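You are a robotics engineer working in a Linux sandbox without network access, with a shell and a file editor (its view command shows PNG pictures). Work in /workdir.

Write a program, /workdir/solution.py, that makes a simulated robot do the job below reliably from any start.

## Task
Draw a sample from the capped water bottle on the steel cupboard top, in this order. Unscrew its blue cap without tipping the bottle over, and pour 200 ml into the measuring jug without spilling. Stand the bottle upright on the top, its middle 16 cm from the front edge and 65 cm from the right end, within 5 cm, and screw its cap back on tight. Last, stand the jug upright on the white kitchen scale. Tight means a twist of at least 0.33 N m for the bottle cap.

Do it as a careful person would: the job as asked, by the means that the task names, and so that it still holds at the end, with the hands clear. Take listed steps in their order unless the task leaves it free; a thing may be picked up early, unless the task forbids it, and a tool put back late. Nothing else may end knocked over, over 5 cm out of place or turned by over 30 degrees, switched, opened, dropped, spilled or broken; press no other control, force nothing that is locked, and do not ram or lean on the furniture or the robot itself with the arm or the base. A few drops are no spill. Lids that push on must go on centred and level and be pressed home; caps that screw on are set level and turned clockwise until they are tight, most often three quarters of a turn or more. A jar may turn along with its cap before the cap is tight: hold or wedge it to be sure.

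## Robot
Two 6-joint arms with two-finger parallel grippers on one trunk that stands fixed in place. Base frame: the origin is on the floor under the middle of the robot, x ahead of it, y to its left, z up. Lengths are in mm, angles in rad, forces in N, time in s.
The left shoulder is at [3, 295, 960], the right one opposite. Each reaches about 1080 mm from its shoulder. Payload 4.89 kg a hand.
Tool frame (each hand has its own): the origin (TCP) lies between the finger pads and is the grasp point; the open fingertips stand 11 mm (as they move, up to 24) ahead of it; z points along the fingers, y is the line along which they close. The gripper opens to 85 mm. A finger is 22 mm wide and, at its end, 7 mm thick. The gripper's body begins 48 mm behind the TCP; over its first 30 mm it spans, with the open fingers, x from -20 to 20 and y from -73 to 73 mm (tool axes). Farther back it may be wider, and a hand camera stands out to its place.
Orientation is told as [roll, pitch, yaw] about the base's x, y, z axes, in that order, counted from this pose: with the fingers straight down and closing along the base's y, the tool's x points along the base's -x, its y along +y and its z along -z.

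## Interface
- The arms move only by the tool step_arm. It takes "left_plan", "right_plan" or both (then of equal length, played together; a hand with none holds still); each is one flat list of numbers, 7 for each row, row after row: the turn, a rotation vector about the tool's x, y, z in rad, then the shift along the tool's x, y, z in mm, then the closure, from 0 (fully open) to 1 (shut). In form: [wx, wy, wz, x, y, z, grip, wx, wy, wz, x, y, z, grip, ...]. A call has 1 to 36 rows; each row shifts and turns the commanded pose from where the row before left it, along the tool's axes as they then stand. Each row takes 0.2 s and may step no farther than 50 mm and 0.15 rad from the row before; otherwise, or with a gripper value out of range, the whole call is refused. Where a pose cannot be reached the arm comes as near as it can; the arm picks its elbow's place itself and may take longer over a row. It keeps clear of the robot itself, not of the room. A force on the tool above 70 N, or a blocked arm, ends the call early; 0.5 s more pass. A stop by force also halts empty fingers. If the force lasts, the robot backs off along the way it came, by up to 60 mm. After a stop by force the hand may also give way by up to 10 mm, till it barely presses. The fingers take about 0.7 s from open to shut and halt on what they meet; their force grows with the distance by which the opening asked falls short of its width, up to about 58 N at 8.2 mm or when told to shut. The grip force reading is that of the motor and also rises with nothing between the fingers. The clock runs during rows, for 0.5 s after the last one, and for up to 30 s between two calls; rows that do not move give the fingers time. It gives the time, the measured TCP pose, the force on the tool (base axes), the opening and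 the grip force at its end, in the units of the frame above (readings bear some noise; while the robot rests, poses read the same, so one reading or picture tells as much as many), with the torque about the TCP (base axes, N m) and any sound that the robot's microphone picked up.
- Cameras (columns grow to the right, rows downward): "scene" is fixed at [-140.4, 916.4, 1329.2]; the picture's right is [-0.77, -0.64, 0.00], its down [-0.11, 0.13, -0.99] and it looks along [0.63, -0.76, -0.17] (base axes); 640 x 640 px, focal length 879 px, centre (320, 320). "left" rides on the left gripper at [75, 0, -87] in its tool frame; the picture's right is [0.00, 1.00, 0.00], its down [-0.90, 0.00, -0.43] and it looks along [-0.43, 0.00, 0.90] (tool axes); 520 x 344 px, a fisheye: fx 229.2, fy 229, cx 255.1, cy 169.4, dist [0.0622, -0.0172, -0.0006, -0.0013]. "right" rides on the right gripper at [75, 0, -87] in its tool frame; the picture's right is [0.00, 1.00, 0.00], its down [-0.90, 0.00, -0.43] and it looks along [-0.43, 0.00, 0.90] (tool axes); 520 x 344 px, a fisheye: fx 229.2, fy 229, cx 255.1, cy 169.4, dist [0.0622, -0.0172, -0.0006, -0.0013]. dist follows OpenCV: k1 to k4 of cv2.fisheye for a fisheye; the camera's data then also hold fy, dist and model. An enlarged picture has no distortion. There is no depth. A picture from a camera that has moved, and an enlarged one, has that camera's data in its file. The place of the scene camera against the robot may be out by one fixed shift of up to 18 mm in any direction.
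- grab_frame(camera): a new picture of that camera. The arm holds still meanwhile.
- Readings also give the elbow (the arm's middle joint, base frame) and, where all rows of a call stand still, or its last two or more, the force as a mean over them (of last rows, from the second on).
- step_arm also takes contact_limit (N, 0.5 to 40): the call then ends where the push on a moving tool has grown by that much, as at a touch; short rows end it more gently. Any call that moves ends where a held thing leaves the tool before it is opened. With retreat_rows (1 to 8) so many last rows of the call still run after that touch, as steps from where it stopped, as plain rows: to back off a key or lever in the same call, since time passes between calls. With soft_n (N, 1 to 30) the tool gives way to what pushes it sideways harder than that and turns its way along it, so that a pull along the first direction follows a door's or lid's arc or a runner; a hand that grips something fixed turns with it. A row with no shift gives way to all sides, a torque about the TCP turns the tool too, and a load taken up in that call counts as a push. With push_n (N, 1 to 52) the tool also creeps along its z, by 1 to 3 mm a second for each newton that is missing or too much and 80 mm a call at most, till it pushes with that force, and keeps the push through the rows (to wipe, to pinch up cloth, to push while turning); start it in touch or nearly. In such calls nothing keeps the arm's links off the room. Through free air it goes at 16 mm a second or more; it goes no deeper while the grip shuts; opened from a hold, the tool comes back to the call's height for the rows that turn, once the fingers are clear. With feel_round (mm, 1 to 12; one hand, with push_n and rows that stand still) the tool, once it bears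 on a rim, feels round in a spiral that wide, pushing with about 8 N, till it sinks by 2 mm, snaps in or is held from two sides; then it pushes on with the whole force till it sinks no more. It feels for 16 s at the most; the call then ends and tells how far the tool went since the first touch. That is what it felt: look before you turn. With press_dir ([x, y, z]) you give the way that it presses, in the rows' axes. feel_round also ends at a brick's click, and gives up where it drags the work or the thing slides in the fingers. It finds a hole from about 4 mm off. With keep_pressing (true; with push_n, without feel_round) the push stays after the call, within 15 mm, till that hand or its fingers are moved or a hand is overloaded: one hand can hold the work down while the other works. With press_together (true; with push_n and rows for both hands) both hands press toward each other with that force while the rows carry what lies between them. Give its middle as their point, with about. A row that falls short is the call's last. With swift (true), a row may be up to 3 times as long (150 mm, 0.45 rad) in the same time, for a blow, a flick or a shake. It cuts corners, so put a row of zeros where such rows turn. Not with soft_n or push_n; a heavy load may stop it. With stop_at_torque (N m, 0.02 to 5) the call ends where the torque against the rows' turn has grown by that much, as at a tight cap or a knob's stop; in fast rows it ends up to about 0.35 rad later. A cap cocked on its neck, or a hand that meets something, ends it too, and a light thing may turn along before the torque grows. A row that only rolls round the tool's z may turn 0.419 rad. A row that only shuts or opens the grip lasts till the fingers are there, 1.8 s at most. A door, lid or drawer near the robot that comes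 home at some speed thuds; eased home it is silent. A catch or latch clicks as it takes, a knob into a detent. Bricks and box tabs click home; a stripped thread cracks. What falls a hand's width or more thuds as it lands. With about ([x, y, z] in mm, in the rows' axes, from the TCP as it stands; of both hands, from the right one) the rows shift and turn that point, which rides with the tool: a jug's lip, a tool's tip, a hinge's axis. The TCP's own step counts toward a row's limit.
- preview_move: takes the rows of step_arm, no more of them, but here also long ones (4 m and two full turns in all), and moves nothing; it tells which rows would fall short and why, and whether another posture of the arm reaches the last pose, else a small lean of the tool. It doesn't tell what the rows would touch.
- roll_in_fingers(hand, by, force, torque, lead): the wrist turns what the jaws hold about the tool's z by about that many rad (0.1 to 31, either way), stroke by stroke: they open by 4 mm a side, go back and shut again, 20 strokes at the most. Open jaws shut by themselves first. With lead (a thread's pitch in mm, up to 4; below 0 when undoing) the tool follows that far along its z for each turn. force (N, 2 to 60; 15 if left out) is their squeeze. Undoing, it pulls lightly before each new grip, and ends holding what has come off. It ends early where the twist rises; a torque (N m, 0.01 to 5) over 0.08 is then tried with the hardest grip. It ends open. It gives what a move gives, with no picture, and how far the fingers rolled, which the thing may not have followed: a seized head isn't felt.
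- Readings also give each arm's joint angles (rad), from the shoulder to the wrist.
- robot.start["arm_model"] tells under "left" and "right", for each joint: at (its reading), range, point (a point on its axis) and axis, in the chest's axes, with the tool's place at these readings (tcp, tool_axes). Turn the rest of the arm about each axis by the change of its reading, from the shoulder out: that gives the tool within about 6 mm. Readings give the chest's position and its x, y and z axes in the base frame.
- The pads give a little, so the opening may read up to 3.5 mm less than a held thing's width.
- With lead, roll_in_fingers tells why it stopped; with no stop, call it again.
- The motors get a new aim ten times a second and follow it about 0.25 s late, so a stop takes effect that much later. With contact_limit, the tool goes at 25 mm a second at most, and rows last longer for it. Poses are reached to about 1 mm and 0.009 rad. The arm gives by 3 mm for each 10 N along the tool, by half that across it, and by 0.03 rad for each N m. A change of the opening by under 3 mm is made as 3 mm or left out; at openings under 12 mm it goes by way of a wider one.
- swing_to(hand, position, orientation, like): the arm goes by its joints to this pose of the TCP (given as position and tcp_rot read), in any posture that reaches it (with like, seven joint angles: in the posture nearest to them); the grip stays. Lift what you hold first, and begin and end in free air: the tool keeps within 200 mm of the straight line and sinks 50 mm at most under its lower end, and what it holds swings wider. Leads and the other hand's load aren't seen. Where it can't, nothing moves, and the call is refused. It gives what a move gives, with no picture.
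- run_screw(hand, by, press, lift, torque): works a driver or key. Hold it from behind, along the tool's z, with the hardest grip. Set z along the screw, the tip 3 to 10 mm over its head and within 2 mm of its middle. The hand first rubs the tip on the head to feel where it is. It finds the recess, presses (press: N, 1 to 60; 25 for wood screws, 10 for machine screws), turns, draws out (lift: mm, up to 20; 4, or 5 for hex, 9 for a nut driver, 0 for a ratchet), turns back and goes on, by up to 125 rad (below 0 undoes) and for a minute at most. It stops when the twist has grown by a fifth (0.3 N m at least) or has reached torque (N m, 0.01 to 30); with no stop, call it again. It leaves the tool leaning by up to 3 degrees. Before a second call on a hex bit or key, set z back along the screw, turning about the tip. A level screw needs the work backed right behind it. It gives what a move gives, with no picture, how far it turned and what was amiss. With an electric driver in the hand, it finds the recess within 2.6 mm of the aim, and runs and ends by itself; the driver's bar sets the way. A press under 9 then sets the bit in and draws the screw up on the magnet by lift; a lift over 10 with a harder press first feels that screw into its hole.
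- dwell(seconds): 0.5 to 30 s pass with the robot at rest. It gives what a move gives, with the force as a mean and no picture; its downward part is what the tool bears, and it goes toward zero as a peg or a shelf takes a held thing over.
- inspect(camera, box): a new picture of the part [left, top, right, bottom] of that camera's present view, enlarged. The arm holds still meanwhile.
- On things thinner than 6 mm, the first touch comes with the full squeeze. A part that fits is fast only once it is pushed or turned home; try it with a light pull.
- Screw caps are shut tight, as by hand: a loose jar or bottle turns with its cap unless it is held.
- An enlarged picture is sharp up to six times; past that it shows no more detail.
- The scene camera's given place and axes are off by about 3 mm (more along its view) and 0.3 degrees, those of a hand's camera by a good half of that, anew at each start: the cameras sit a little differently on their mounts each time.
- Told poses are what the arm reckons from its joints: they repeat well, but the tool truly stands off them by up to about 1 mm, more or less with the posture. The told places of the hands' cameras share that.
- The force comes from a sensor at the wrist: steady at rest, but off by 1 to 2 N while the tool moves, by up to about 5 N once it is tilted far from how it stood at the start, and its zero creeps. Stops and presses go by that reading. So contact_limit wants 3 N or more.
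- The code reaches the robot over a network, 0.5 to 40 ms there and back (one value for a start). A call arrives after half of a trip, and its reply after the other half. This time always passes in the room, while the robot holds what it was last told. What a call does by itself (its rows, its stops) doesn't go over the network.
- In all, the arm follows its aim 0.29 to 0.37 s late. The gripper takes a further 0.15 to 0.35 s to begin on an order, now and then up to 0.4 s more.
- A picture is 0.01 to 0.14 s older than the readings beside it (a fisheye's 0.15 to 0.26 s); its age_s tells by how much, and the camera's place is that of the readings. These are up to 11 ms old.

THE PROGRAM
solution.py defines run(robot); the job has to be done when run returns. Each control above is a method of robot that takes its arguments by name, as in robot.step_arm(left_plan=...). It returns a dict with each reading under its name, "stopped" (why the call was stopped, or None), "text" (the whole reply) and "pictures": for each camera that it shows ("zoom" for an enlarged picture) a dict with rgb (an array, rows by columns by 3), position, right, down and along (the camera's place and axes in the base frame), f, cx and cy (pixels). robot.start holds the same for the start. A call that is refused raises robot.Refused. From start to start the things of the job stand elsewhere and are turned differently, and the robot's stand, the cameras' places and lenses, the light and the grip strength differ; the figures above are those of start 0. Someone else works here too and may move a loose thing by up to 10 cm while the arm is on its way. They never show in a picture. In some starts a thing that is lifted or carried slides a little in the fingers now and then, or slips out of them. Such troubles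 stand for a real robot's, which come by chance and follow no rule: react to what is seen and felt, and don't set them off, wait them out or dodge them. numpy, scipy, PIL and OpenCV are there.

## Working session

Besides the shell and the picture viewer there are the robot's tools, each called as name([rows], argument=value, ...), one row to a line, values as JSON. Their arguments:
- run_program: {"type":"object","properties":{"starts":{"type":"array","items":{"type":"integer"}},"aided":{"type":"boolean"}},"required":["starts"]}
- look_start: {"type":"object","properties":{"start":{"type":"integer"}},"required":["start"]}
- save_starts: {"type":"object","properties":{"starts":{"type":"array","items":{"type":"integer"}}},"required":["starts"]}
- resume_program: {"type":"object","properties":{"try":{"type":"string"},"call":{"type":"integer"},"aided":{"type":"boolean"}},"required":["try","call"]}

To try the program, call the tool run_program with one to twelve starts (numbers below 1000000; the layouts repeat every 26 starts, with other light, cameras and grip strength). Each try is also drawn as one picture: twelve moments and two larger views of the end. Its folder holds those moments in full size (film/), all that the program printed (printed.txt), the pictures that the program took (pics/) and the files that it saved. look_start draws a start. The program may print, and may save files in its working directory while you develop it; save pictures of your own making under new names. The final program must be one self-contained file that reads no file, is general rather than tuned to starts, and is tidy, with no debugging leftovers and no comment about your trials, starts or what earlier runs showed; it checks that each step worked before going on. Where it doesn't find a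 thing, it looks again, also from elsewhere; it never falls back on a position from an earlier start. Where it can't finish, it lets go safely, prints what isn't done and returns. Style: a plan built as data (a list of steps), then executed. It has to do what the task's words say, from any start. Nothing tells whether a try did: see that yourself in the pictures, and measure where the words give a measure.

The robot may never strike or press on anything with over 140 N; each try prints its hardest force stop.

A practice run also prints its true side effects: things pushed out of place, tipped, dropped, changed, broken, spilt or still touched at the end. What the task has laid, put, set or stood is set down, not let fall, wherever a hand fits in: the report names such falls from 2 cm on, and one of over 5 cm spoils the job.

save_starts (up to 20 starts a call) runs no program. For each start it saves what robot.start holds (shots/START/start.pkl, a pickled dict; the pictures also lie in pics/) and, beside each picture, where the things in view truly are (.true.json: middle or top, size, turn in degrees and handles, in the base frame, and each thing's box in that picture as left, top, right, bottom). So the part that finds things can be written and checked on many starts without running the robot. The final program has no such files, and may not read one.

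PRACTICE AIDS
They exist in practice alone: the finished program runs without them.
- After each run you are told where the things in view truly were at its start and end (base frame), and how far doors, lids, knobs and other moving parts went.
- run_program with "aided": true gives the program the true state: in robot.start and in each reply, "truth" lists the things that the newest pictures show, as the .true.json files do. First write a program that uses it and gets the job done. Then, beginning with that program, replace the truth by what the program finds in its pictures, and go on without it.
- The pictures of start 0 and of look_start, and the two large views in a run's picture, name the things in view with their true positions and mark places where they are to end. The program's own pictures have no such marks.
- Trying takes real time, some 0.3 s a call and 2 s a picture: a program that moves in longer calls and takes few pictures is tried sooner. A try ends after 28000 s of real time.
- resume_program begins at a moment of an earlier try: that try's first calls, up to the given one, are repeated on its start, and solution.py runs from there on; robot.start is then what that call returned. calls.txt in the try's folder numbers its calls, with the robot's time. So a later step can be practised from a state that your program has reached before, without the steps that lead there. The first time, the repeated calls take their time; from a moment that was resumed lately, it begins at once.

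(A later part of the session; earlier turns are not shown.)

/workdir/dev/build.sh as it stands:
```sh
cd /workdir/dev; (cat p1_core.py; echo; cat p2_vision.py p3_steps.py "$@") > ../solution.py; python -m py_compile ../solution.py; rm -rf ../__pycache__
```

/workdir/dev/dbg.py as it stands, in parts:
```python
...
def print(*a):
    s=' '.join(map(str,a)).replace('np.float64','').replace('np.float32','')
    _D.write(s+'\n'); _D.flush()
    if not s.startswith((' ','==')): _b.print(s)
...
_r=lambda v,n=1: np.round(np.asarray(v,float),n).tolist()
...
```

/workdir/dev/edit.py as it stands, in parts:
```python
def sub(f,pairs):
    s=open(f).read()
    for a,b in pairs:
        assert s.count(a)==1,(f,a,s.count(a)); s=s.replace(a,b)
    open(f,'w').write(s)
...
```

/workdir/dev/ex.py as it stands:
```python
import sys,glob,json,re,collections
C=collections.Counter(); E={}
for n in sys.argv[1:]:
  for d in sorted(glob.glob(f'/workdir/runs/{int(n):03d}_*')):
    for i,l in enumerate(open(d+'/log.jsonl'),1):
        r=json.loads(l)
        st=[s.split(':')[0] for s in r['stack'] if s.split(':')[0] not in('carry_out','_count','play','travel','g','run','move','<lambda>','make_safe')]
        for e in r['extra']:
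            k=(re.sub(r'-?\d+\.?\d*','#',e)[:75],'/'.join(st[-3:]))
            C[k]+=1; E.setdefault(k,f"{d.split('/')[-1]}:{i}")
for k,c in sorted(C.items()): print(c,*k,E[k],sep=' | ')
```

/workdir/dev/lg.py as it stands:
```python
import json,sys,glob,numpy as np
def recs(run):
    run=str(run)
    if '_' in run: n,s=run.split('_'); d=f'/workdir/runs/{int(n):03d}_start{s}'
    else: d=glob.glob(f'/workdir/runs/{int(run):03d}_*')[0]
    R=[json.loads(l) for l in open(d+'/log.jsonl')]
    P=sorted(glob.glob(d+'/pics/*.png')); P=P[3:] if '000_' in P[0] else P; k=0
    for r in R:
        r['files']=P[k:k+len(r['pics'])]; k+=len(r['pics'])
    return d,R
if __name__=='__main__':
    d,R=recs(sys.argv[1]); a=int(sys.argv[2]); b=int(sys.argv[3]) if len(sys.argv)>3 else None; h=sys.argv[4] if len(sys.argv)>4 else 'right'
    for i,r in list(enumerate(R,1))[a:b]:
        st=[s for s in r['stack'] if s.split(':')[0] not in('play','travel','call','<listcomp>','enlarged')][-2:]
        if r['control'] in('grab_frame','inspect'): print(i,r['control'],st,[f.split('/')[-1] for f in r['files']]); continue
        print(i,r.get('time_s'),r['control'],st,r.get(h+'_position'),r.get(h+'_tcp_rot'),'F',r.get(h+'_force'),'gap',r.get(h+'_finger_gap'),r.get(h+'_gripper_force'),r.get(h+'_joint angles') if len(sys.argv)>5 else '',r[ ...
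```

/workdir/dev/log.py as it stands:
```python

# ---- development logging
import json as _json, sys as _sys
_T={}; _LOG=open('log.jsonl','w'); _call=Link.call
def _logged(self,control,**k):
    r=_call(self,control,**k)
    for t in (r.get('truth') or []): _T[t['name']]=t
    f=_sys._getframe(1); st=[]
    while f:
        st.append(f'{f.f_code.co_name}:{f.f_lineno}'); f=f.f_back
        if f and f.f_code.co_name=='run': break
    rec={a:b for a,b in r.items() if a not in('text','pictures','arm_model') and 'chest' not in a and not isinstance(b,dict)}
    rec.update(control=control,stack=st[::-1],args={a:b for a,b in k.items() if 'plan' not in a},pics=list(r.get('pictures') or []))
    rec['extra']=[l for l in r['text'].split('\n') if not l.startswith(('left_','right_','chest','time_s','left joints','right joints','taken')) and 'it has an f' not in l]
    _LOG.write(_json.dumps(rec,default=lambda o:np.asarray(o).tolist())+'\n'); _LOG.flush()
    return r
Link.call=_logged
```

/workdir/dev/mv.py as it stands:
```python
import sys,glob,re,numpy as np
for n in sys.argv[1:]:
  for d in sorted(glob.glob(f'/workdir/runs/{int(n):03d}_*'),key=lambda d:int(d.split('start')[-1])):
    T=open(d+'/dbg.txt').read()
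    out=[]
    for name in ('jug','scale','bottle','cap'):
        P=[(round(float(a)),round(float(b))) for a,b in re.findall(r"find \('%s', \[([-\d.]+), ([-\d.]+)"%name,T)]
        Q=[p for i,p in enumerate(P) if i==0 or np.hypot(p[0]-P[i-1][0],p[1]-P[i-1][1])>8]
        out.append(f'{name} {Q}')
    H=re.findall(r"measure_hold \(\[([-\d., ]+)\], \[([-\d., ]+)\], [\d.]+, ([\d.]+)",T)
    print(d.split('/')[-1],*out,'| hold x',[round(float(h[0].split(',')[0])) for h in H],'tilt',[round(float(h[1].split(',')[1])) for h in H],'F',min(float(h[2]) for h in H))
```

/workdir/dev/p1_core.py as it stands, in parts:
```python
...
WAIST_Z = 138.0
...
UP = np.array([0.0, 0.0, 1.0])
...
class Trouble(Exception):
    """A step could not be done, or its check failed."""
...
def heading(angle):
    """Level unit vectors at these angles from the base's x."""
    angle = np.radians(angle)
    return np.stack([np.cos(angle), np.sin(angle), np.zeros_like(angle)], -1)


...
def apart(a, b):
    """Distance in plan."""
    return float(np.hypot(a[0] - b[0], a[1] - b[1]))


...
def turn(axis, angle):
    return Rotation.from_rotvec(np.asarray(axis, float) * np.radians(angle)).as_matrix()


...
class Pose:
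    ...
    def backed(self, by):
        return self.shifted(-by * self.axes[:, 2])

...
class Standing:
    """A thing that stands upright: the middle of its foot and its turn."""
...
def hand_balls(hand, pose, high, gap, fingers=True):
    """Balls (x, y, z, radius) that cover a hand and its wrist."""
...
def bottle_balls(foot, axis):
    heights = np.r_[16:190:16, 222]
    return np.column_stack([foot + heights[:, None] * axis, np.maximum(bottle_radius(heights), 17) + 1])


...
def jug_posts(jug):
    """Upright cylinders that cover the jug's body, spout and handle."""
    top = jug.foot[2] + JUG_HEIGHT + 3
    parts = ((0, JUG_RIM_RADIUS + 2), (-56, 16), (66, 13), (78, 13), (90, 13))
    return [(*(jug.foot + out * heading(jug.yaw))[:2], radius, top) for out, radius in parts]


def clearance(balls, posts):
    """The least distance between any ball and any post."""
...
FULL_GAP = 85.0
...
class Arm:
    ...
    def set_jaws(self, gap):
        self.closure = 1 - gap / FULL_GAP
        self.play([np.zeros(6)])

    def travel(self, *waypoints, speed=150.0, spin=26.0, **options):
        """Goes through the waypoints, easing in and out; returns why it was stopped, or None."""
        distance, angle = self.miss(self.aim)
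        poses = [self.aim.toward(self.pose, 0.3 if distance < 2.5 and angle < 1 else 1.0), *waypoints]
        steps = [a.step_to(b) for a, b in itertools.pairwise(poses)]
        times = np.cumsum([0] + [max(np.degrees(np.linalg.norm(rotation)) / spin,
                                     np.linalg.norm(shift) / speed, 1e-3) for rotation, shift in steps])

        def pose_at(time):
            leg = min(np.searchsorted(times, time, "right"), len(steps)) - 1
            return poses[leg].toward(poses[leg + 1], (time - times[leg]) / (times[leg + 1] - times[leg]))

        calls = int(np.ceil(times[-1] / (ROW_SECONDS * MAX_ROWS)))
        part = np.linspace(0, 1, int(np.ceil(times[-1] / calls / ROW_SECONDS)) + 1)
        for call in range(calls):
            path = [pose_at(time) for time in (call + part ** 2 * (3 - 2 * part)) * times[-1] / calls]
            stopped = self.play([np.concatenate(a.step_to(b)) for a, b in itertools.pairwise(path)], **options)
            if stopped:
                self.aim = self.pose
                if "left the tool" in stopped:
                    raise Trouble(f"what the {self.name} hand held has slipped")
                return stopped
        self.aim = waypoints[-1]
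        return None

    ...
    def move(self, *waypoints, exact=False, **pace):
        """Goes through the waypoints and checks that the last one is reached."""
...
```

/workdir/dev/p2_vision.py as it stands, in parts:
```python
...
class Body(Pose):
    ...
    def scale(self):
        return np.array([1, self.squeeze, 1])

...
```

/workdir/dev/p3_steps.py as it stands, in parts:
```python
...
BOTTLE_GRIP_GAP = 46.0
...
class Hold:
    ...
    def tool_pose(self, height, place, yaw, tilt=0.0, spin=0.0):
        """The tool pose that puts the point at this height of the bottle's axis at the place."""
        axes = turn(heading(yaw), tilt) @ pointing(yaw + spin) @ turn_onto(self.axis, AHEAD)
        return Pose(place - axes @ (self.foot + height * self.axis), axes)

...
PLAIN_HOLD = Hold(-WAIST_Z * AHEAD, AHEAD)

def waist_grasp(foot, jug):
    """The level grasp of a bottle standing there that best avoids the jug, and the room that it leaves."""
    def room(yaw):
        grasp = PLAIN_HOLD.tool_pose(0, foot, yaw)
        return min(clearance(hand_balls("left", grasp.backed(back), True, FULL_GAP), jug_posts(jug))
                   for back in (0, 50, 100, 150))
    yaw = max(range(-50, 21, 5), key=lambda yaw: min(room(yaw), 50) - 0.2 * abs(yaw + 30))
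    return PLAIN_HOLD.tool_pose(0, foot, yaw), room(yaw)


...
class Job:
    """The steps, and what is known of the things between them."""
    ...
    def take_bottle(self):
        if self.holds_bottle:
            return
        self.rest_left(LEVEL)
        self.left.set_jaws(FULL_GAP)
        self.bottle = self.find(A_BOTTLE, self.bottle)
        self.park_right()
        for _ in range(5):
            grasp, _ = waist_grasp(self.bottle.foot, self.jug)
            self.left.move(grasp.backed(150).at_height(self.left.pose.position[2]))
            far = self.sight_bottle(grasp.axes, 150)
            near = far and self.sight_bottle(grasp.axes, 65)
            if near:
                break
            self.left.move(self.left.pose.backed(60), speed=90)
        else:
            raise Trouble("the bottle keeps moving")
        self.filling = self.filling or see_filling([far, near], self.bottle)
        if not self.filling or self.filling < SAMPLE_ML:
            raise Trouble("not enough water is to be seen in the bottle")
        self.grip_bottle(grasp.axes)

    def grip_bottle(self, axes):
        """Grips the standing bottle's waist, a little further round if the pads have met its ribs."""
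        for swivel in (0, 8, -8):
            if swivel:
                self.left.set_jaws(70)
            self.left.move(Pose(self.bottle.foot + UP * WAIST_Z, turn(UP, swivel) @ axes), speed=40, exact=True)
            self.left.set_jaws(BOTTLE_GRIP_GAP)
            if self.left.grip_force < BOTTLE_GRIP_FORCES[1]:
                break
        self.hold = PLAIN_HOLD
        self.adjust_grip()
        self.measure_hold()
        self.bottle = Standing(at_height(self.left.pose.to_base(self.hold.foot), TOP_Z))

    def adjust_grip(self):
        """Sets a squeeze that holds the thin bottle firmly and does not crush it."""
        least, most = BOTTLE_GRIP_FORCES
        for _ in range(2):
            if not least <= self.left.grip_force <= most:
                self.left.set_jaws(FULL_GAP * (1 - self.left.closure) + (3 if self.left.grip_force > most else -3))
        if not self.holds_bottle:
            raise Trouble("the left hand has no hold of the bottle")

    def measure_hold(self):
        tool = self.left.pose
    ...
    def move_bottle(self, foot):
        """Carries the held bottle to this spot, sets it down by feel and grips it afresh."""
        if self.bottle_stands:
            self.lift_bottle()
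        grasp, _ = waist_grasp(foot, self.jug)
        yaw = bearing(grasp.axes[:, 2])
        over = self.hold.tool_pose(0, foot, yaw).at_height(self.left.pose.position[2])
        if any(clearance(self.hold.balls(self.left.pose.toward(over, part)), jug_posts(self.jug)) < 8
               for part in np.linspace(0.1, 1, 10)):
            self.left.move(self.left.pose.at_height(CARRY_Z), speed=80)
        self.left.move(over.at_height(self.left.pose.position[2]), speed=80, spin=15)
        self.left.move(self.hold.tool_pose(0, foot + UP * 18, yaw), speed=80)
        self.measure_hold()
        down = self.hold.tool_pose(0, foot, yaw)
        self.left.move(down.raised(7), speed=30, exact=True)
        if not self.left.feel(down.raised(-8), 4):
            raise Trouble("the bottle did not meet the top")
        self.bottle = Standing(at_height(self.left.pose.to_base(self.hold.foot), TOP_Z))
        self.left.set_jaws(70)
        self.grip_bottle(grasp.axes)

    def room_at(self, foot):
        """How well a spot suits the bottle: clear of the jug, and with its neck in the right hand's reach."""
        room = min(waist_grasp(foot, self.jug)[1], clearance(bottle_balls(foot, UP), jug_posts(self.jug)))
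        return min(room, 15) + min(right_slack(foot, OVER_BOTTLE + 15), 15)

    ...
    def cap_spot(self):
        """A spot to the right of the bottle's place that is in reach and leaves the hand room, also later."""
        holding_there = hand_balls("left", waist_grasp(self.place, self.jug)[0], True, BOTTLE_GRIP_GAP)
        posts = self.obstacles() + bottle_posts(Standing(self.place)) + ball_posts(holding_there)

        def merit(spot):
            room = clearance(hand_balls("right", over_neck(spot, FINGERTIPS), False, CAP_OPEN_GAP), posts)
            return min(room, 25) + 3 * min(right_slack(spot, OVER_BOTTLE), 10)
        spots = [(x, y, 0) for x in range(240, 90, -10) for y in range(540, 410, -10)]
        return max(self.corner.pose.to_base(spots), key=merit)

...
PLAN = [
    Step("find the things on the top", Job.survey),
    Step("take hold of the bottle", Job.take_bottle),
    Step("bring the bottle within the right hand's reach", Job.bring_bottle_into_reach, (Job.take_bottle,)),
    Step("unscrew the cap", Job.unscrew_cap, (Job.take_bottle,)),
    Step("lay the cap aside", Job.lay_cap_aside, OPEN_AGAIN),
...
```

```bash
cd /workdir/dev; cat > /tmp/e.py <<'E'
import sys; sys.path.insert(0,'/workdir/dev')
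from edit import *
sub('p3_steps.py',[
('''def waist_grasp(foot, jug):
    """The level grasp of a bottle standing there that best avoids the jug, and the room that it leaves."""
    def room(yaw):
        grasp = PLAIN_HOLD.tool_pose(0, foot, yaw)
        return min(clearance(hand_balls("left", grasp.backed(back), True, FULL_GAP), jug_posts(jug))
                   for back in (0, 50, 100, 150))
    yaw = max(range(-50, 21, 5), key=lambda yaw: min(room(yaw), 50) - 0.2 * abs(yaw + 30))
    return PLAIN_HOLD.tool_pose(0, foot, yaw), room(yaw)
''','''def room_for(grasp, jug):
    """How far the open left hand stays from the jug on its way to this grasp."""
    return min(clearance(hand_balls("left", grasp.backed(back), True, FULL_GAP), jug_posts(jug))
               for back in (0, 50, 100, 150))


def waist_grasp(foot, jug):
    """The level grasp of a bottle standing there that best avoids the jug."""
    grasps = {yaw: PLAIN_HOLD.tool_pose(0, foot, yaw) for yaw in range(-50, 21, 5)}
    return grasps[max(grasps, key=lambda yaw: min(room_for(grasps[yaw], jug), 50) - 0.2 * abs(yaw + 30))]
'''),
("            grasp, _ = waist_grasp(self.bottle.foot, self.jug)\n","            grasp = waist_grasp(self.bottle.foot, self.jug)\n"),
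("        grasp, _ = waist_grasp(foot, self.jug)\n","        grasp = waist_grasp(foot, self.jug)\n"),
("room = min(waist_grasp(foot, self.jug)[1], clearance(bottle_balls(foot, UP), jug_posts(self.jug)))",
 "room = min(room_for(waist_grasp(foot, self.jug), self.jug),\n                   clearance(bottle_balls(foot, UP), jug_posts(self.jug)))"),
("waist_grasp(self.place, self.jug)[0], True","waist_grasp(self.place, self.jug), True"),
('''        for swivel in (0, 8, -8):
            if swivel:
                self.left.set_jaws(70)
            self.left.move(Pose(self.bottle.foot + UP * WAIST_Z, turn(UP, swivel) @ axes), speed=40, exact=True)
''','''        for swivel in (0, -12, 12, -22, 22):
            grasp = Pose(self.bottle.foot + UP * WAIST_Z, turn(UP, swivel) @ axes)
            if swivel and room_for(grasp, self.jug) < 10:
                continue
            if swivel:
                self.left.set_jaws(70)
            self.left.move(grasp, speed=40, exact=True)
'''),
('''        for _ in range(2):
            if not least <= self.left.grip_force <= most:
                self.left.set_jaws(FULL_GAP * (1 - self.left.closure) + (3 if self.left.grip_force > most else -3))
''','''        for _ in range(2):
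            asked = FULL_GAP * (1 - self.left.closure)
            if self.left.grip_force < least:
                self.left.set_jaws(asked - 3)
            elif self.left.grip_force > most and asked < BOTTLE_GRIP_GAP - 1:
                self.left.set_jaws(asked + 3)
'''),
])
sub('p1_core.py',[('''raise Trouble(f"what the {self.name} hand held has slipped")''','''raise Trouble("a held thing has slipped")''')])
E
python /tmp/e.py; grep -n "waist_grasp" p3_steps.py; sh build.sh log.py dbg.py; python chk.py | tail -3; python mv.py 35 | cut -c1-220; python ex.py 35 | cut -c1-250
```

```text
119:def waist_grasp(foot, jug):
334:            grasp = waist_grasp(self.bottle.foot, self.jug)
397:        grasp = waist_grasp(foot, self.jug)
416:        room = min(room_for(waist_grasp(foot, self.jug), self.jug),
576:        holding_there = hand_balls("left", waist_grasp(self.place, self.jug), True, BOTTLE_GRIP_GAP)
undefined []
unused []
long [1672, 1673, 1674, 1696, 1700, 1701, 1707]
035_start35 jug [(796, 69), (665, 194)] scale [(659, 190)] bottle [(682, -70), (703, -148)] cap [(784, -255)] | hold x [2, 2, 1, 0, 2, 2] tilt [0, 1, 1, 1, 1, 0] F 23.8
035_start37 jug [(973, 36), (669, 193)] scale [(662, 193)] bottle [(713, -64), (705, -147)] cap [(781, -258)] | hold x [1, 1, 1, 0, 1, 1] tilt [0, 0, 1, 1, 1, 0] F 26.9
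035_start38 jug [(952, -13), (672, 197)] scale [(664, 193)] bottle [(737, -73), (707, -150)] cap [(782, -254)] | hold x [1, 3, 1, 1, 1, 0] tilt [1, 1, -3, -5, -4, 1] F 25.7
035_start40 jug [(976, -17), (668, 202)] scale [(662, 195)] bottle [(742, -62), (707, -146)] cap [(784, -256), (788, -248), (780, -252)] | hold x [2, 3, 3, 3, 3, 3, 4, 4, 3, 3] tilt [0, 1, 2, 1, 1, 2, 1, 2, 1, 1] F 19.6
035_start43 jug [(905, -21), (665, 193)] scale [(663, 196)] bottle [(759, -66), (707, -148)] cap [(788, -254)] | hold x [1, 1, 2, 1, 2, 2, 1, 2, 2] tilt [0, 0, 0, 0, 1, 1, 1, 1, 0] F 24.4
035_start44 jug [(799, 74), (671, 202)] scale [(664, 197)] bottle [(747, -76), (707, -146)] cap [(793, -254)] | hold x [5, 5, 6, 6, 5, 4] tilt [0, 1, 1, 0, 0, 1] F 24.9
035_start46 jug [(1002, 48), (671, 184)] scale [(661, 190)] bottle [(762, -104), (703, -152)] cap [(782, -257)] | hold x [2, 2, 2, 2, -3, 0, 0, 1, 2] tilt [0, 0, 0, 1, -5, -5, -5, -7, 0] F 25.8
035_start48 jug [(934, -34), (711, 146)] scale [(712, 145)] bottle [(738, -150), (751, -198)] cap [(820, -306)] | hold x [0, 2, 2, 2, 1, 2] tilt [0, 1, 1, 0, 1, 1] F 23.7
035_start68 jug [(1019, -20), (656, 186)] scale [(663, 197), (655, 187)] bottle [(764, -86), (712, -148)] cap [(797, -260)] | hold x [4, 3, 3, 3, 4, 4, 4, 5, 3] tilt [0, 0, 0, 0, 0, -3, 5, 5, 0] F 29.3
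035_start72 jug [(1005, 49), (669, 191)] scale [(663, 192)] bottle [(763, -106), (705, -152)] cap [(783, -263)] | hold x [3, 3, 3, 3, 3, 3, 2, 4, 3] tilt [0, 0, 0, 0, 1, 1, 1, 1, 0] F 32.1
035_start74 jug [(934, -34), (720, 150)] scale [(713, 145)] bottle [(738, -148), (753, -200)] cap [(818, -307)] | hold x [3, -3, -7, -6, -5, 2] tilt [0, -5, -4, -5, -5, 1] F 27.4
035_start94 jug [(1020, -22), (665, 180)] scale [(664, 192)] bottle [(764, -90), (700, -152)] cap [(788, -257)] | hold x [0, 0, 0, 0, 0, 0, 0, 0, 0] tilt [0, 0, 0, 0, 0, 1, 0, 1, 0] F 28.9
12 | fingers rolled: # | screw_cap_tight/roll_cap | 035_start35:133
12 | fingers rolled: # | unscrew_cap/roll_cap | 035_start35:44
5 | stopped in row # (left hand): the force on the tool changed by as much as w | bring_bottle_into_reach/move_bottle/feel | 035_start43:38
12 | stopped in row # (left hand): the force on the tool changed by as much as w | stand_bottle/move_bottle/feel | 035_start35:96
12 | stopped in row # (left hand): the force on the tool changed by as much as w | stand_jug_on_scale/set_jug_down/feel | 035_start35:166
1 | stopped in row # (left hand): the held thing left the tool; the commanded p | clear_right/set_jaws | 035_start40:204
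1 | stopped in row # (left hand): the held thing left the tool; the commanded p | pick_up_cap/grip_loose_cap/look_from | 035_start40:203
1 | stopped in row # (left hand): the held thing left the tool; the commanded p | set_cap_on/find_mouth/neck_views | 035_start40:111
1 | stopped in row # (right hand): it sank and bears again, or is held from two | set_cap_on | 035_start68:169
12 | stopped in row # (right hand): the force on the tool changed by as much as  | lay_cap_aside/feel | 035_start35:50
2 | stopped in row # (right hand): the force on the tool changed by as much as  | retrieve_cap/lay_cap_aside/feel | 035_start40:167
12 | stopped in row # (right hand): the force on the tool changed by as much as  | set_cap_on/feel | 035_start35:128
12 | stopped: it has come off its thread and is still held | unscrew_cap/roll_cap | 035_start35:44
12 | stopped: the twist at the wrist rose to the torque asked for | screw_cap_tight/roll_cap | 035_start35:133
12 | strokes: # | screw_cap_tight/roll_cap | 035_start35:133
12 | strokes: # | unscrew_cap/roll_cap | 035_start35:44
1 | the right tool went since the first touch: [#, #, #] | set_cap_on | 035_start68:169
```

```bash
cd /workdir/dev; cat > x6.py <<'E'

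# ---- development: false beliefs and failed checks, once each
_rng=np.random.default_rng(); _done=set()
_find=Job.find
def _f(self,thing,last_seen=None,widely=True):
    r=_find(self,thing,last_seen,widely)
    f=_sys._getframe(1); st=[]
    while f: st.append(f.f_code.co_name); f=f.f_back
    step=[s for s in ('take_bottle','bring_bottle_to_jug','take_jug','grip_loose_cap') if s in st]
    key=(thing.name,step[0]) if step else None
    if key and key not in _done and widely:
        _done.add(key)
        for _ in range(100):
            d=heading(_rng.uniform(0,360))*_rng.uniform(60,95); p=r.foot+d
            if 600<p[0]<1010 and (thing.name!='bottle' or apart(p,self.jug.foot)>140) and (thing.name!='jug' or apart(p,self.bottle.foot)>140 and apart(p,self.scale.foot)>170): break
        print('BELIEF',key,_r(d))
        return Standing(p,r.yaw)
    return r
Job.find=_f
def _once(name):
    g=getattr(Job,name)
    def h(self):
        g(self)
        if name not in _done:
            _done.add(name); raise Trouble('pretended')
    for i,s in enumerate(PLAN):
        if s.action is g: PLAN[i]=replace(s,action=h)
for _n in ('set_cap_on','screw_cap_tight','let_go_of_bottle','unscrew_cap','pour','stand_jug_on_scale'): _once(_n)
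E
sh build.sh log.py dbg.py x6.py; python chk.py | tail -3 | cut -c1-200
```

```text
undefined []
unused []
long [1672, 1673, 1674, 1696, 1700, 1701, 1707, 1738]
```

run_program(starts=[40,35,48,29])

```text
start 40: the program ran to its end; ended at 1068 s after 478 calls; force stops 0; side effects: none; picture: runs/036_start40/film.png
truly, at the start (base frame, mm): capped water bottle middle [744.0, -64.0, 1017.0], turned 27.0 degrees; measuring jug middle [959.0, -17.0, 972.0], turned 164.0 degrees; packing cupboard top top [842.0, -100.0, 900.0], turned -90.0 degrees; kitchen scale pan top [665.0, 194.0, 918.0], turned 180.0 degrees; kitchen scale tare button middle [610.0, 298.0, 919.0], slid to -0.0 (shut 0.0, open 2.0); kitchen scale middle [665.0, 212.0, 909.0], turned 180.0 degrees; bottle cap middle [744.0, -64.0, 1130.0], turned 27.0 degrees
truly, at the end (base frame, mm): capped water bottle middle [709.0, -148.0, 1017.0], turned 41.0 degrees; measuring jug middle [654.0, 196.0, 990.0], turned 175.0 degrees; packing cupboard top top [842.0, -100.0, 900.0], turned -90.0 degrees; kitchen scale pan top [665.0, 194.0, 918.0], turned 180.0 degrees; kitchen scale tare button middle [610.0, 298.0, 919.0], slid to -0.0 (shut 0.0, open 2.0); kitchen scale middle [665.0, 212.0, 909.0], turned 180.0 degrees; bottle cap middle [709.0, -148.0, 1130.0], turned 12.0 degrees; sponge middle [688.0, 500.0, 916.0]
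truly, parts that move: kitchen scale tare button slides from 0 (shut) to 2 (open) mm: -0 at the start, -0 to -0 on the way, -0 at the end; descaler spray trigger turns from 0 (shut) to 20 (open) degrees: -0 at the start, -0 to -0 on the way, -0 at the end
BELIEF ('bottle', 'take_bottle') [16.3, -85.4, 0.0]
Trouble while trying to unscrew the cap: pretended.
BELIEF ('jug', 'bring_bottle_to_jug') [-29.7, 52.6, 0.0]
The jug holds 208 ml.
Trouble while trying to pour 200 ml into the jug: pretended.
The jug holds 208 ml.
BELIEF ('cap', 'grip_loose_cap') [-46.4, 48.2, 0.0]
Trouble while trying to set the cap on the bottle: it is not to be seen how the cap lies.
Trouble while trying to set the cap on the bottle: pretended.
The cap bears 0.71 N m.
Trouble while trying to screw the cap tight: pretended.
The cap bears 0.66 N m.
Trouble while trying to let go of the bottle: pretended.
BELIEF ('scale', 'take_jug') [66.1, -22.3, 0.0]
BELIEF ('jug', 'take_jug') [17.4, 85.2, 0.0]
Trouble while trying to stand the jug on the scale: pretended.
The job is done.

start 35: the program ran to its end; ended at 605 s after 274 calls; force stops 0; side effects: none; picture: runs/036_start35/film.png
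truly, at the start (base frame, mm): capped water bottle middle [685.0, -69.0, 1017.0], turned -26.0 degrees; measuring jug middle [785.0, 70.0, 972.0], turned 180.0 degrees; packing cupboard top top [842.0, -100.0, 900.0], turned -90.0 degrees; kitchen scale pan top [665.0, 194.0, 918.0], turned 180.0 degrees; bottle cap middle [685.0, -69.0, 1130.0], turned -26.0 degrees; kitchen scale tare button middle [610.0, 298.0, 919.0], slid to -0.0 (shut 0.0, open 2.0); kitchen scale middle [665.0, 212.0, 909.0], turned 180.0 degrees
truly, at the end (base frame, mm): capped water bottle middle [730.0, -166.0, 1017.0], turned -31.0 degrees; measuring jug middle [785.0, 70.0, 972.0], turned 180.0 degrees; kitchen scale pan top [665.0, 194.0, 918.0], turned 180.0 degrees; kitchen scale tare button middle [610.0, 298.0, 919.0], slid to -0.0 (shut 0.0, open 2.0); kitchen scale middle [665.0, 212.0, 909.0], turned 180.0 degrees; bottle cap middle [730.0, -166.0, 1133.0], turned -41.0 degrees
truly, parts that move: kitchen scale tare button slides from 0 (shut) to 2 (open) mm: -0 at the start, -0 to -0 on the way, -0 at the end; descaler spray trigger turns from 0 (shut) to 20 (open) degrees: -0 at the start, -0 to -0 on the way, -0 at the end
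BELIEF ('bottle', 'take_bottle') [-39.6, 68.8, 0.0]
Trouble while trying to unscrew the cap: pretended.
BELIEF ('jug', 'bring_bottle_to_jug') [54.4, 27.5, 0.0]
The jug holds 213 ml.
Trouble while trying to pour 200 ml into the jug: pretended.
The jug holds 213 ml.
BELIEF ('cap', 'grip_loose_cap') [-54.6, 57.3, 0.0]
Trouble while trying to set the cap on the bottle: it is not to be seen how the cap lies.
Trouble while trying to set the cap on the bottle: pretended.
Trouble while trying to set the cap on the bottle: the cap has not come off: the grip shut on nothing.
Not done: set the cap on the bottle; screw the cap tight; let go of the bottle; take hold of the jug; stand the jug on the scale; clear the hands.

start 48: the program ran to its end; ended at 1058 s after 480 calls; force stops 0; side effects: none; picture: runs/036_start48/film.png
truly, at the start (base frame, mm): capped water bottle middle [743.0, -148.0, 1017.0], turned 6.0 degrees; measuring jug middle [925.0, -45.0, 972.0], turned -133.0 degrees; packing cupboard top top [892.0, -150.0, 900.0], turned -90.0 degrees; kitchen scale pan top [715.0, 144.0, 918.0], turned 180.0 degrees; bottle cap middle [743.0, -148.0, 1130.0], turned 6.0 degrees; kitchen scale tare button middle [660.0, 248.0, 919.0], slid to -0.0 (shut 0.0, open 2.0); kitchen scale middle [715.0, 162.0, 909.0], turned 180.0 degrees
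truly, at the end (base frame, mm): capped water bottle middle [756.0, -200.0, 1017.0], turned 42.0 degrees; measuring jug middle [700.0, 138.0, 990.0], turned -163.0 degrees; packing cupboard top top [892.0, -150.0, 900.0], turned -90.0 degrees; kitchen scale pan top [715.0, 144.0, 918.0], turned 180.0 degrees; kitchen scale tare button middle [660.0, 248.0, 919.0], slid to -0.0 (shut 0.0, open 2.0); kitchen scale middle [715.0, 162.0, 909.0], turned 180.0 degrees; bottle cap middle [756.0, -200.0, 1130.0], turned 1.0 degrees; sponge middle [738.0, 450.0, 916.0]
truly, parts that move: kitchen scale tare button slides from 0 (shut) to 2 (open) mm: -0 at the start, -0 to -0 on the way, -0 at the end; descaler spray trigger turns from 0 (shut) to 20 (open) degrees: -0 at the start, -0 to -0 on the way, -0 at the end
BELIEF ('bottle', 'take_bottle') [-78.2, 4.4, 0.0]
Trouble while trying to unscrew the cap: pretended.
BELIEF ('jug', 'bring_bottle_to_jug') [69.8, 61.6, 0.0]
The jug holds 198 ml.
Trouble while trying to pour 200 ml into the jug: pretended.
The jug holds 203 ml.
BELIEF ('cap', 'grip_loose_cap') [56.9, 56.8, 0.0]
Trouble while trying to set the cap on the bottle: it is not to be seen how the cap lies.
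Trouble while trying to set the cap on the bottle: pretended.
The cap bears 0.62 N m.
Trouble while trying to screw the cap tight: pretended.
The cap bears 0.70 N m.
Trouble while trying to let go of the bottle: pretended.
BELIEF ('scale', 'take_jug') [60.8, -7.3, 0.0]
BELIEF ('jug', 'take_jug') [-14.0, -74.3, 0.0]
Trouble while trying to stand the jug on the scale: pretended.
The job is done.

start 29: the program ran to its end; ended at 1066 s after 482 calls; force stops 0; side effects: none; picture: runs/036_start29/film.png
truly, at the start (base frame, mm): capped water bottle middle [713.0, -94.0, 1017.0], turned 28.0 degrees; measuring jug middle [894.0, 23.0, 972.0], turned 99.0 degrees; kitchen scale pan top [665.0, 194.0, 918.0], turned 180.0 degrees; kitchen scale tare button middle [610.0, 298.0, 919.0], slid to -0.0 (shut 0.0, open 2.0); bottle cap middle [713.0, -94.0, 1130.0], turned 28.0 degrees; kitchen scale middle [665.0, 212.0, 909.0], turned 180.0 degrees
truly, at the end (base frame, mm): capped water bottle middle [708.0, -149.0, 1017.0], turned -163.0 degrees; measuring jug middle [658.0, 207.0, 990.0], turned 131.0 degrees; packing cupboard top top [842.0, -100.0, 900.0], turned -90.0 degrees; kitchen scale pan top [665.0, 194.0, 918.0], turned -180.0 degrees; kitchen scale tare button middle [610.0, 298.0, 919.0], slid to -0.0 (shut 0.0, open 2.0); kitchen scale middle [665.0, 212.0, 909.0], turned -180.0 degrees; bottle cap middle [708.0, -149.0, 1130.0], turned 18.0 degrees; sponge middle [688.0, 500.0, 916.0]
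truly, parts that move: kitchen scale tare button slides from 0 (shut) to 2 (open) mm: -0 at the start, -0 to -0 on the way, -0 at the end; descaler spray trigger turns from 0 (shut) to 20 (open) degrees: -0 at the start, -0 to -0 on the way, -0 at the end
BELIEF ('bottle', 'take_bottle') [57.9, -16.5, 0.0]
Trouble while trying to unscrew the cap: pretended.
BELIEF ('jug', 'bring_bottle_to_jug') [-7.5, -81.8, 0.0]
The jug holds 202 ml.
Trouble while trying to pour 200 ml into the jug: pretended.
The jug holds 208 ml.
BELIEF ('cap', 'grip_loose_cap') [-81.4, 18.3, 0.0]
Trouble while trying to set the cap on the bottle: it is not to be seen how the cap lies.
Trouble while trying to set the cap on the bottle: pretended.
The cap bears 0.72 N m.
Trouble while trying to screw the cap tight: pretended.
The cap bears 0.65 N m.
Trouble while trying to let go of the bottle: pretended.
BELIEF ('scale', 'take_jug') [57.7, 40.4, 0.0]
BELIEF ('jug', 'take_jug') [-27.7, -53.6, 0.0]
Trouble while trying to stand the jug on the scale: pretended.
The job is done.
```

```bash
cd /workdir/dev; sed -n '/stand the bottle on its/,$p' ../runs/036_start35/dbg.txt | grep -v "fit (" | cut -c1-170; python lg.py 36_35 245 274 right | cut -c1-300;
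```

```text
== stand the bottle on its place 326.6 call 143
    measure_hold ([2.9, -2.1, -4.0], [-0.5, -2.1], 46.9, 30.3)
    feel ('left', True, [706.4, -152.9, 1037.1])
    measure_hold ([1.8, -2.0, 1.9], [-0.4, 0.5], 47.3, 27.4)
== set the cap on the bottle 347.3 call 155
    find_mouth ([709.0, -151.4, 900.0], [705.7, -148.1, 900.0])
    find ('cap', [782.9, -254.7, 900.0])
BELIEF ('cap', 'grip_loose_cap') [-54.6, 57.3, 0.0]
Trouble while trying to set the cap on the bottle: it is not to be seen how the cap lies.
    find_cap_on_neck (None, [0.2, 0.4, 1.9])
    find ('cap', [784.4, -253.4, 900.0])
    feel ('right', False, [784.9, -259.1, 924.8])
    feel ('right', True, [783.0, -258.9, 923.5])
    find ('bottle', [706.9, -151.2, 900.0])
    measure_hold ([1.3, -1.8, 1.8], [-0.8, 0.8], 47.3, 29.1)
    find_mouth ([711.2, -150.1, 900.0], [705.6, -147.9, 900.0])
    find ('cap', [778.9, -258.7, 900.0])
    feel ('right', False, [783.0, -260.1, 925.2])
    seating_pose [709.7, -149.5, 1149.5]
    feel ('right', True, [708.9, -150.0, 1154.9])
Trouble while trying to set the cap on the bottle: pretended.
    find_cap_on_neck (array([ 711.9417035 , -151.76896468, 1126.52585628]), [0.2, 0.4, 1.9])
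    roll_cap (('the grip shut on nothing', 1.78), [717.3, -161.0, 1149.1], 28.4)
Trouble while trying to set the cap on the bottle: the cap has not come off: the grip shut on nothing.
Not done: set the cap on the bottle; screw the cap tight; let go of the bottle; take hold of the jug; stand the jug on the scale; clear the hands.
246 520.9 step_arm ['move:413', '_count:1715'] [709.3, -149.6, 1163.3] [0.0, -0.005, 0.218] F [-0.1, -0.3, -1.1] gap 30.8 29.3  []
247 522.7 step_arm ['feel:425', '_count:1715'] [708.9, -150.0, 1154.9] [0.0, -0.005, 0.218] F [-0.5, -0.3, -0.5] gap 30.8 29.8  ["stopped in row 7 (right hand): the force on the tool changed by as much as was asked; the commanded pose now lies on the row's line, as far along as the tool got"]
248 529.2 step_arm ['set_cap_on:1485', '_count:1715'] [711.8, -150.6, 1147.8] [0.008, 0.009, 0.216] F [1.2, 0.0, 0.9] gap 30.8 29.2  ['the right tool went since the first touch: [2.7, -0.8, -7.1]', 'stopped in row 3 (right hand): it sank and bears again, or is held from two sides; the commanded pose
249 530.5 step_arm ['set_jaws:380', '_count:1715'] [711.8, -150.6, 1147.8] [0.008, 0.009, 0.216] F [0.4, -0.4, -0.2] gap 44.0 0.0  []
250 531.7 step_arm ['set_jaws:380', '_count:1715'] [711.8, -150.6, 1147.8] [0.008, 0.009, 0.216] F [0.4, -0.3, -0.3] gap 56.1 0.0  []
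251 533.1 step_arm ['raise_right:1110', '_count:1715'] [711.8, -150.7, 1173.0] [0.008, 0.009, 0.216] F [-0.1, -0.7, -1.0] gap 56.1 0.1  []
252 534.0 step_arm ['raise_right:1111', '_count:1715'] [711.8, -150.7, 1179.6] [0.008, 0.009, 0.216] F [-0.7, -0.1, -0.9] gap 56.1 0.0  []
253 537.4 step_arm ['move:413', '_count:1715'] [469.5, -430.7, 1319.2] [0.003, 0.002, 0.004] F [0.0, 0.1, -0.6] gap 56.1 0.1  []
254 538.2 step_arm ['set_jaws:380', '_count:1715'] [469.7, -430.6, 1319.0] [0.003, 0.002, 0.005] F [0.1, 0.0, -0.4] gap 56.1 0.1  []
255 541.5 step_arm ['move:413', '_count:1715'] [706.1, -148.3, 1195.2] [-0.002, -0.002, 0.227] F [-0.5, -0.1, -0.6] gap 56.1 0.1  []
256 545.7 step_arm ['move:413', '_count:1715'] [706.0, -148.5, 1194.7] [0.0, -0.003, 1.792] F [-0.2, -0.5, -0.7] gap 56.1 0.0  []
257 inspect ['close_up:450', '_count:1715'] ['295_zoom.png']
258 553.4 step_arm ['move:413', '_count:1715'] [705.8, -148.6, 1195.0] [0.0, 0.0, -1.344] F [-0.2, 0.4, -1.4] gap 56.1 0.0  []
259 inspect ['close_up:450', '_count:1715'] ['298_zoom.png']
260 557.6 step_arm ['move:413', '_count:1715'] [705.7, -148.7, 1195.1] [0.002, 0.0, 0.224] F [-0.4, -0.6, -1.0] gap 56.1 0.1  []
261 558.6 step_arm ['move:413', '_count:1715'] [712.3, -151.7, 1184.0] [0.002, 0.002, 0.215] F [-0.7, -0.1, -0.5] gap 56.1 0.1  []
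262 560.4 step_arm ['move:413', '_count:1715'] [712.6, -151.6, 1148.2] [0.002, 0.0, 0.215] F [-0.7, -0.8, -0.8] gap 56.1 0.1  []
263 584.0 roll_in_fingers ['roll_cap:1352', '_count:1715'] [717.3, -161.0, 1149.1] [0.009, 0.018, 2.269] F [0.3, -1.5, -0.9] gap 0.0 36.3  ['fingers rolled: -1.78', 'strokes: 2', 'stopped: the grip shut on nothing']
264 585.4 step_arm ['set_jaws:380', '_count:1715'] [717.2, -161.0, 1149.2] [0.009, 0.018, 2.269] F [-0.2, -0.7, -0.7] gap 56.1 0.1  []
265 586.2 step_arm ['set_jaws:380', '_count:1715'] [717.2, -161.0, 1149.2] [0.009, 0.018, 2.269] F [-0.2, -0.6, -0.7] gap 56.1 0.1  []
266 587.6 step_arm ['raise_right:1110', '_count:1715'] [717.5, -160.7, 1173.9] [0.009, 0.018, 2.269] F [0.0, -0.4, -0.6] gap 56.1 0.1  []
267 588.5 step_arm ['raise_right:1111', '_count:1715'] [717.5, -161.0, 1180.1] [0.009, 0.018, 2.269] F [-0.1, -0.5, -0.5] gap 56.1 0.2  []
268 592.1 step_arm ['move:413', '_count:1715'] [717.6, -161.1, 1180.0] [-0.019, 0.005, 0.189] F [-0.4, -0.3, 0.0] gap 56.1 0.0  []
269 595.5 step_arm ['move:413', '_count:1715'] [469.7, -429.5, 1319.1] [0.002, 0.0, 0.0] F [0.1, -0.5, -1.0] gap 56.1 0.1  []
270 597.0 step_arm ['set_jaws:380', '_count:1715'] [470.0, -429.7, 1319.0] [0.002, 0.002, 0.0] F [0.1, -0.4, -1.1] gap 56.1 0.0  []
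271 599.4 step_arm ['move:413', '_count:1715'] [469.9, -429.7, 1319.0] [0.002, 0.002, 0.0] F [0.1, -0.4, -0.8] gap 56.1 0.0  []
272 600.8 step_arm ['rest_left:1097', '_count:1715'] [470.0, -429.7, 1319.0] [0.002, 0.002, 0.0] F [-0.1, -0.4, -1.0] gap 56.1 0.1  []
273 604.7 step_arm ['move:413', '_count:1715'] [470.0, -429.7, 1319.0] [0.002, 0.002, 0.0] F [0.1, -0.7, -1.1] gap 56.1 0.0  []
```

```bash
cd /workdir/dev; python lg.py 36_35 245 274 left | cut -c1-200 | grep -v inspect; grep -n "roll_cap" ../runs/036_start{40,48,29}/dbg.txt | cut -c1-200; ls ../runs/036_start35/film
```

```text
246 520.9 step_arm ['move:413', '_count:1715'] [706.0, -147.9, 1038.7] [-1.906, 1.571, 0.712] F [-2.8, 0.6, 0.6] gap 47.3 28.6  []
247 522.7 step_arm ['feel:425', '_count:1715'] [705.9, -147.9, 1038.7] [-2.035, 1.569, 0.583] F [-3.4, 0.2, 0.6] gap 47.3 29.0  ["stopped in row 7 (right hand): the force on the tool changed by as muc
248 529.2 step_arm ['set_cap_on:1485', '_count:1715'] [706.0, -148.0, 1038.5] [-2.971, 1.571, -0.354] F [-3.6, 0.1, 0.6] gap 47.3 29.0  ['the right tool went since the first touch: [2.7, -0.8, -7.1]',
249 530.5 step_arm ['set_jaws:380', '_count:1715'] [706.0, -148.1, 1038.5] [-2.33, 1.571, 0.288] F [-2.7, 0.4, 0.8] gap 47.3 28.9  []
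250 531.7 step_arm ['set_jaws:380', '_count:1715'] [706.0, -148.1, 1038.5] [-2.36, 1.571, 0.258] F [-2.6, 0.3, 0.7] gap 47.3 28.5  []
251 533.1 step_arm ['raise_right:1110', '_count:1715'] [706.0, -148.1, 1038.5] [-2.37, 1.571, 0.246] F [-3.1, 0.6, 0.5] gap 47.3 28.8  []
252 534.0 step_arm ['raise_right:1111', '_count:1715'] [706.0, -148.1, 1038.5] [-2.388, 1.571, 0.229] F [-2.8, 0.2, 0.4] gap 47.3 28.0  []
253 537.4 step_arm ['move:413', '_count:1715'] [706.0, -148.1, 1038.5] [-2.396, 1.571, 0.22] F [-3.3, 0.5, 0.2] gap 47.3 28.7  []
254 538.2 step_arm ['set_jaws:380', '_count:1715'] [706.0, -148.1, 1038.5] [-2.34, 1.571, 0.276] F [-3.4, 0.3, 0.1] gap 47.3 28.5  []
255 541.5 step_arm ['move:413', '_count:1715'] [706.0, -148.1, 1038.5] [-2.445, 1.571, 0.173] F [-2.8, 0.6, 0.1] gap 47.3 27.9  []
256 545.7 step_arm ['move:413', '_count:1715'] [706.0, -148.1, 1038.5] [-2.439, 1.571, 0.18] F [-3.4, 0.6, 0.3] gap 47.3 28.9  []
258 553.4 step_arm ['move:413', '_count:1715'] [706.0, -148.1, 1038.5] [-2.4, 1.571, 0.217] F [-3.0, 0.2, 0.1] gap 47.3 29.2  []
260 557.6 step_arm ['move:413', '_count:1715'] [706.0, -148.1, 1038.5] [-2.405, 1.571, 0.213] F [-3.3, 0.4, 0.0] gap 47.3 28.7  []
261 558.6 step_arm ['move:413', '_count:1715'] [706.0, -148.1, 1038.5] [-2.461, 1.571, 0.157] F [-3.4, 0.4, 0.1] gap 47.3 28.2  []
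262 560.4 step_arm ['move:413', '_count:1715'] [706.0, -148.1, 1038.5] [-2.3, 1.57, 0.318] F [-3.1, 0.6, 0.2] gap 47.3 28.7  []
263 584.0 roll_in_fingers ['roll_cap:1352', '_count:1715'] [705.8, -148.4, 1039.0] [1.014, 1.567, -2.652] F [-3.4, 1.3, 3.1] gap 47.3 28.4  ['fingers rolled: -1.78', 'strokes: 2', 'stopped: the grip s
264 585.4 step_arm ['set_jaws:380', '_count:1715'] [705.9, -148.6, 1039.0] [0.658, 1.567, -3.007] F [-3.2, 0.4, 3.0] gap 47.3 28.7  []
265 586.2 step_arm ['set_jaws:380', '_count:1715'] [705.9, -148.6, 1039.0] [0.661, 1.568, -3.004] F [-3.4, 0.5, 2.9] gap 47.3 28.1  []
266 587.6 step_arm ['raise_right:1110', '_count:1715'] [705.9, -148.6, 1039.0] [0.705, 1.567, -2.96] F [-3.1, 0.5, 2.8] gap 47.3 28.4  []
267 588.5 step_arm ['raise_right:1111', '_count:1715'] [705.9, -148.6, 1039.0] [0.672, 1.567, -2.993] F [-3.3, 0.7, 2.9] gap 47.3 27.9  []
268 592.1 step_arm ['move:413', '_count:1715'] [705.9, -148.6, 1039.1] [0.689, 1.567, -2.976] F [-3.1, 0.8, 2.6] gap 47.3 28.2  []
269 595.5 step_arm ['move:413', '_count:1715'] [705.9, -148.6, 1039.1] [0.66, 1.567, -3.006] F [-3.5, 1.0, 3.9] gap 47.3 27.9  []
270 597.0 step_arm ['set_jaws:380', '_count:1715'] [705.8, -148.6, 1038.1] [2.564, 1.564, -1.103] F [-2.2, 1.0, 0.1] gap 85.1 0.1  []
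271 599.4 step_arm ['move:413', '_count:1715'] [602.9, -88.1, 1037.9] [2.594, 1.564, -1.072] F [-1.8, 0.8, 0.4] gap 85.1 0.0  []
272 600.8 step_arm ['rest_left:1097', '_count:1715'] [603.0, -88.1, 1083.4] [2.505, 1.566, -1.161] F [-1.9, -0.1, 0.1] gap 85.1 0.0  []
273 604.7 step_arm ['move:413', '_count:1715'] [489.6, 189.9, 1250.3] [1.389, 1.569, -2.278] F [-2.2, 0.5, 0.4] gap 85.1 0.1  []
../runs/036_start40/dbg.txt:44:    roll_cap (('it has come off its thread and is still held', 8.901), [744.3, -67.0, 1154.7], 31.0)
../runs/036_start40/dbg.txt:194:    roll_cap (('it has come off its thread and is still held', 2.618), [708.3, -153.0, 1154.2], 27.0)
../runs/036_start40/dbg.txt:219:    roll_cap (('the twist at the wrist rose to the torque asked for', 6.126), [708.7, -152.4, 1146.7], 28.4)
../runs/036_start40/dbg.txt:226:    roll_cap (('it has come off its thread and is still held', 8.901), [709.4, -152.1, 1156.2], 27.8)
../runs/036_start40/dbg.txt:250:    roll_cap (('the twist at the wrist rose to the torque asked for', 6.213), [708.3, -151.7, 1146.6], 29.4)
../runs/036_start48/dbg.txt:42:    roll_cap (('it has come off its thread and is still held', 8.901), [744.1, -149.3, 1154.5], 20.0)
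../runs/036_start48/dbg.txt:192:    roll_cap (('it has come off its thread and is still held', 2.618), [753.1, -201.3, 1154.8], 22.0)
../runs/036_start48/dbg.txt:217:    roll_cap (('the twist at the wrist rose to the torque asked for', 6.144), [753.8, -200.6, 1146.6], 31.6)
../runs/036_start48/dbg.txt:224:    roll_cap (('it has come off its thread and is still held', 8.901), [753.0, -200.1, 1154.6], 31.0)
../runs/036_start48/dbg.txt:248:    roll_cap (('the twist at the wrist rose to the torque asked for', 6.144), [752.3, -200.1, 1146.9], 31.5)
../runs/036_start29/dbg.txt:48:    roll_cap (('it has come off its thread and is still held', 8.901), [713.0, -95.4, 1154.4], 27.0)
../runs/036_start29/dbg.txt:196:    roll_cap (('it has come off its thread and is still held', 2.618), [706.8, -152.3, 1152.9], 24.3)
../runs/036_start29/dbg.txt:221:    roll_cap (('the twist at the wrist rose to the torque asked for', 6.144), [705.2, -150.2, 1146.8], 24.0)
../runs/036_start29/dbg.txt:228:    roll_cap (('it has come off its thread and is still held', 8.901), [703.0, -149.5, 1153.3], 23.6)
../runs/036_start29/dbg.txt:252:    roll_cap (('the twist at the wrist rose to the torque asked for', 6.144), [702.1, -148.1, 1145.9], 23.3)
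00_0s.png
01_25s.png
02_44s.png
03_74s.png
04_137s.png
05_173s.png
06_211s.png
07_263s.png
08_335s.png
09_418s.png
10_493s.png
11_605s.png
```

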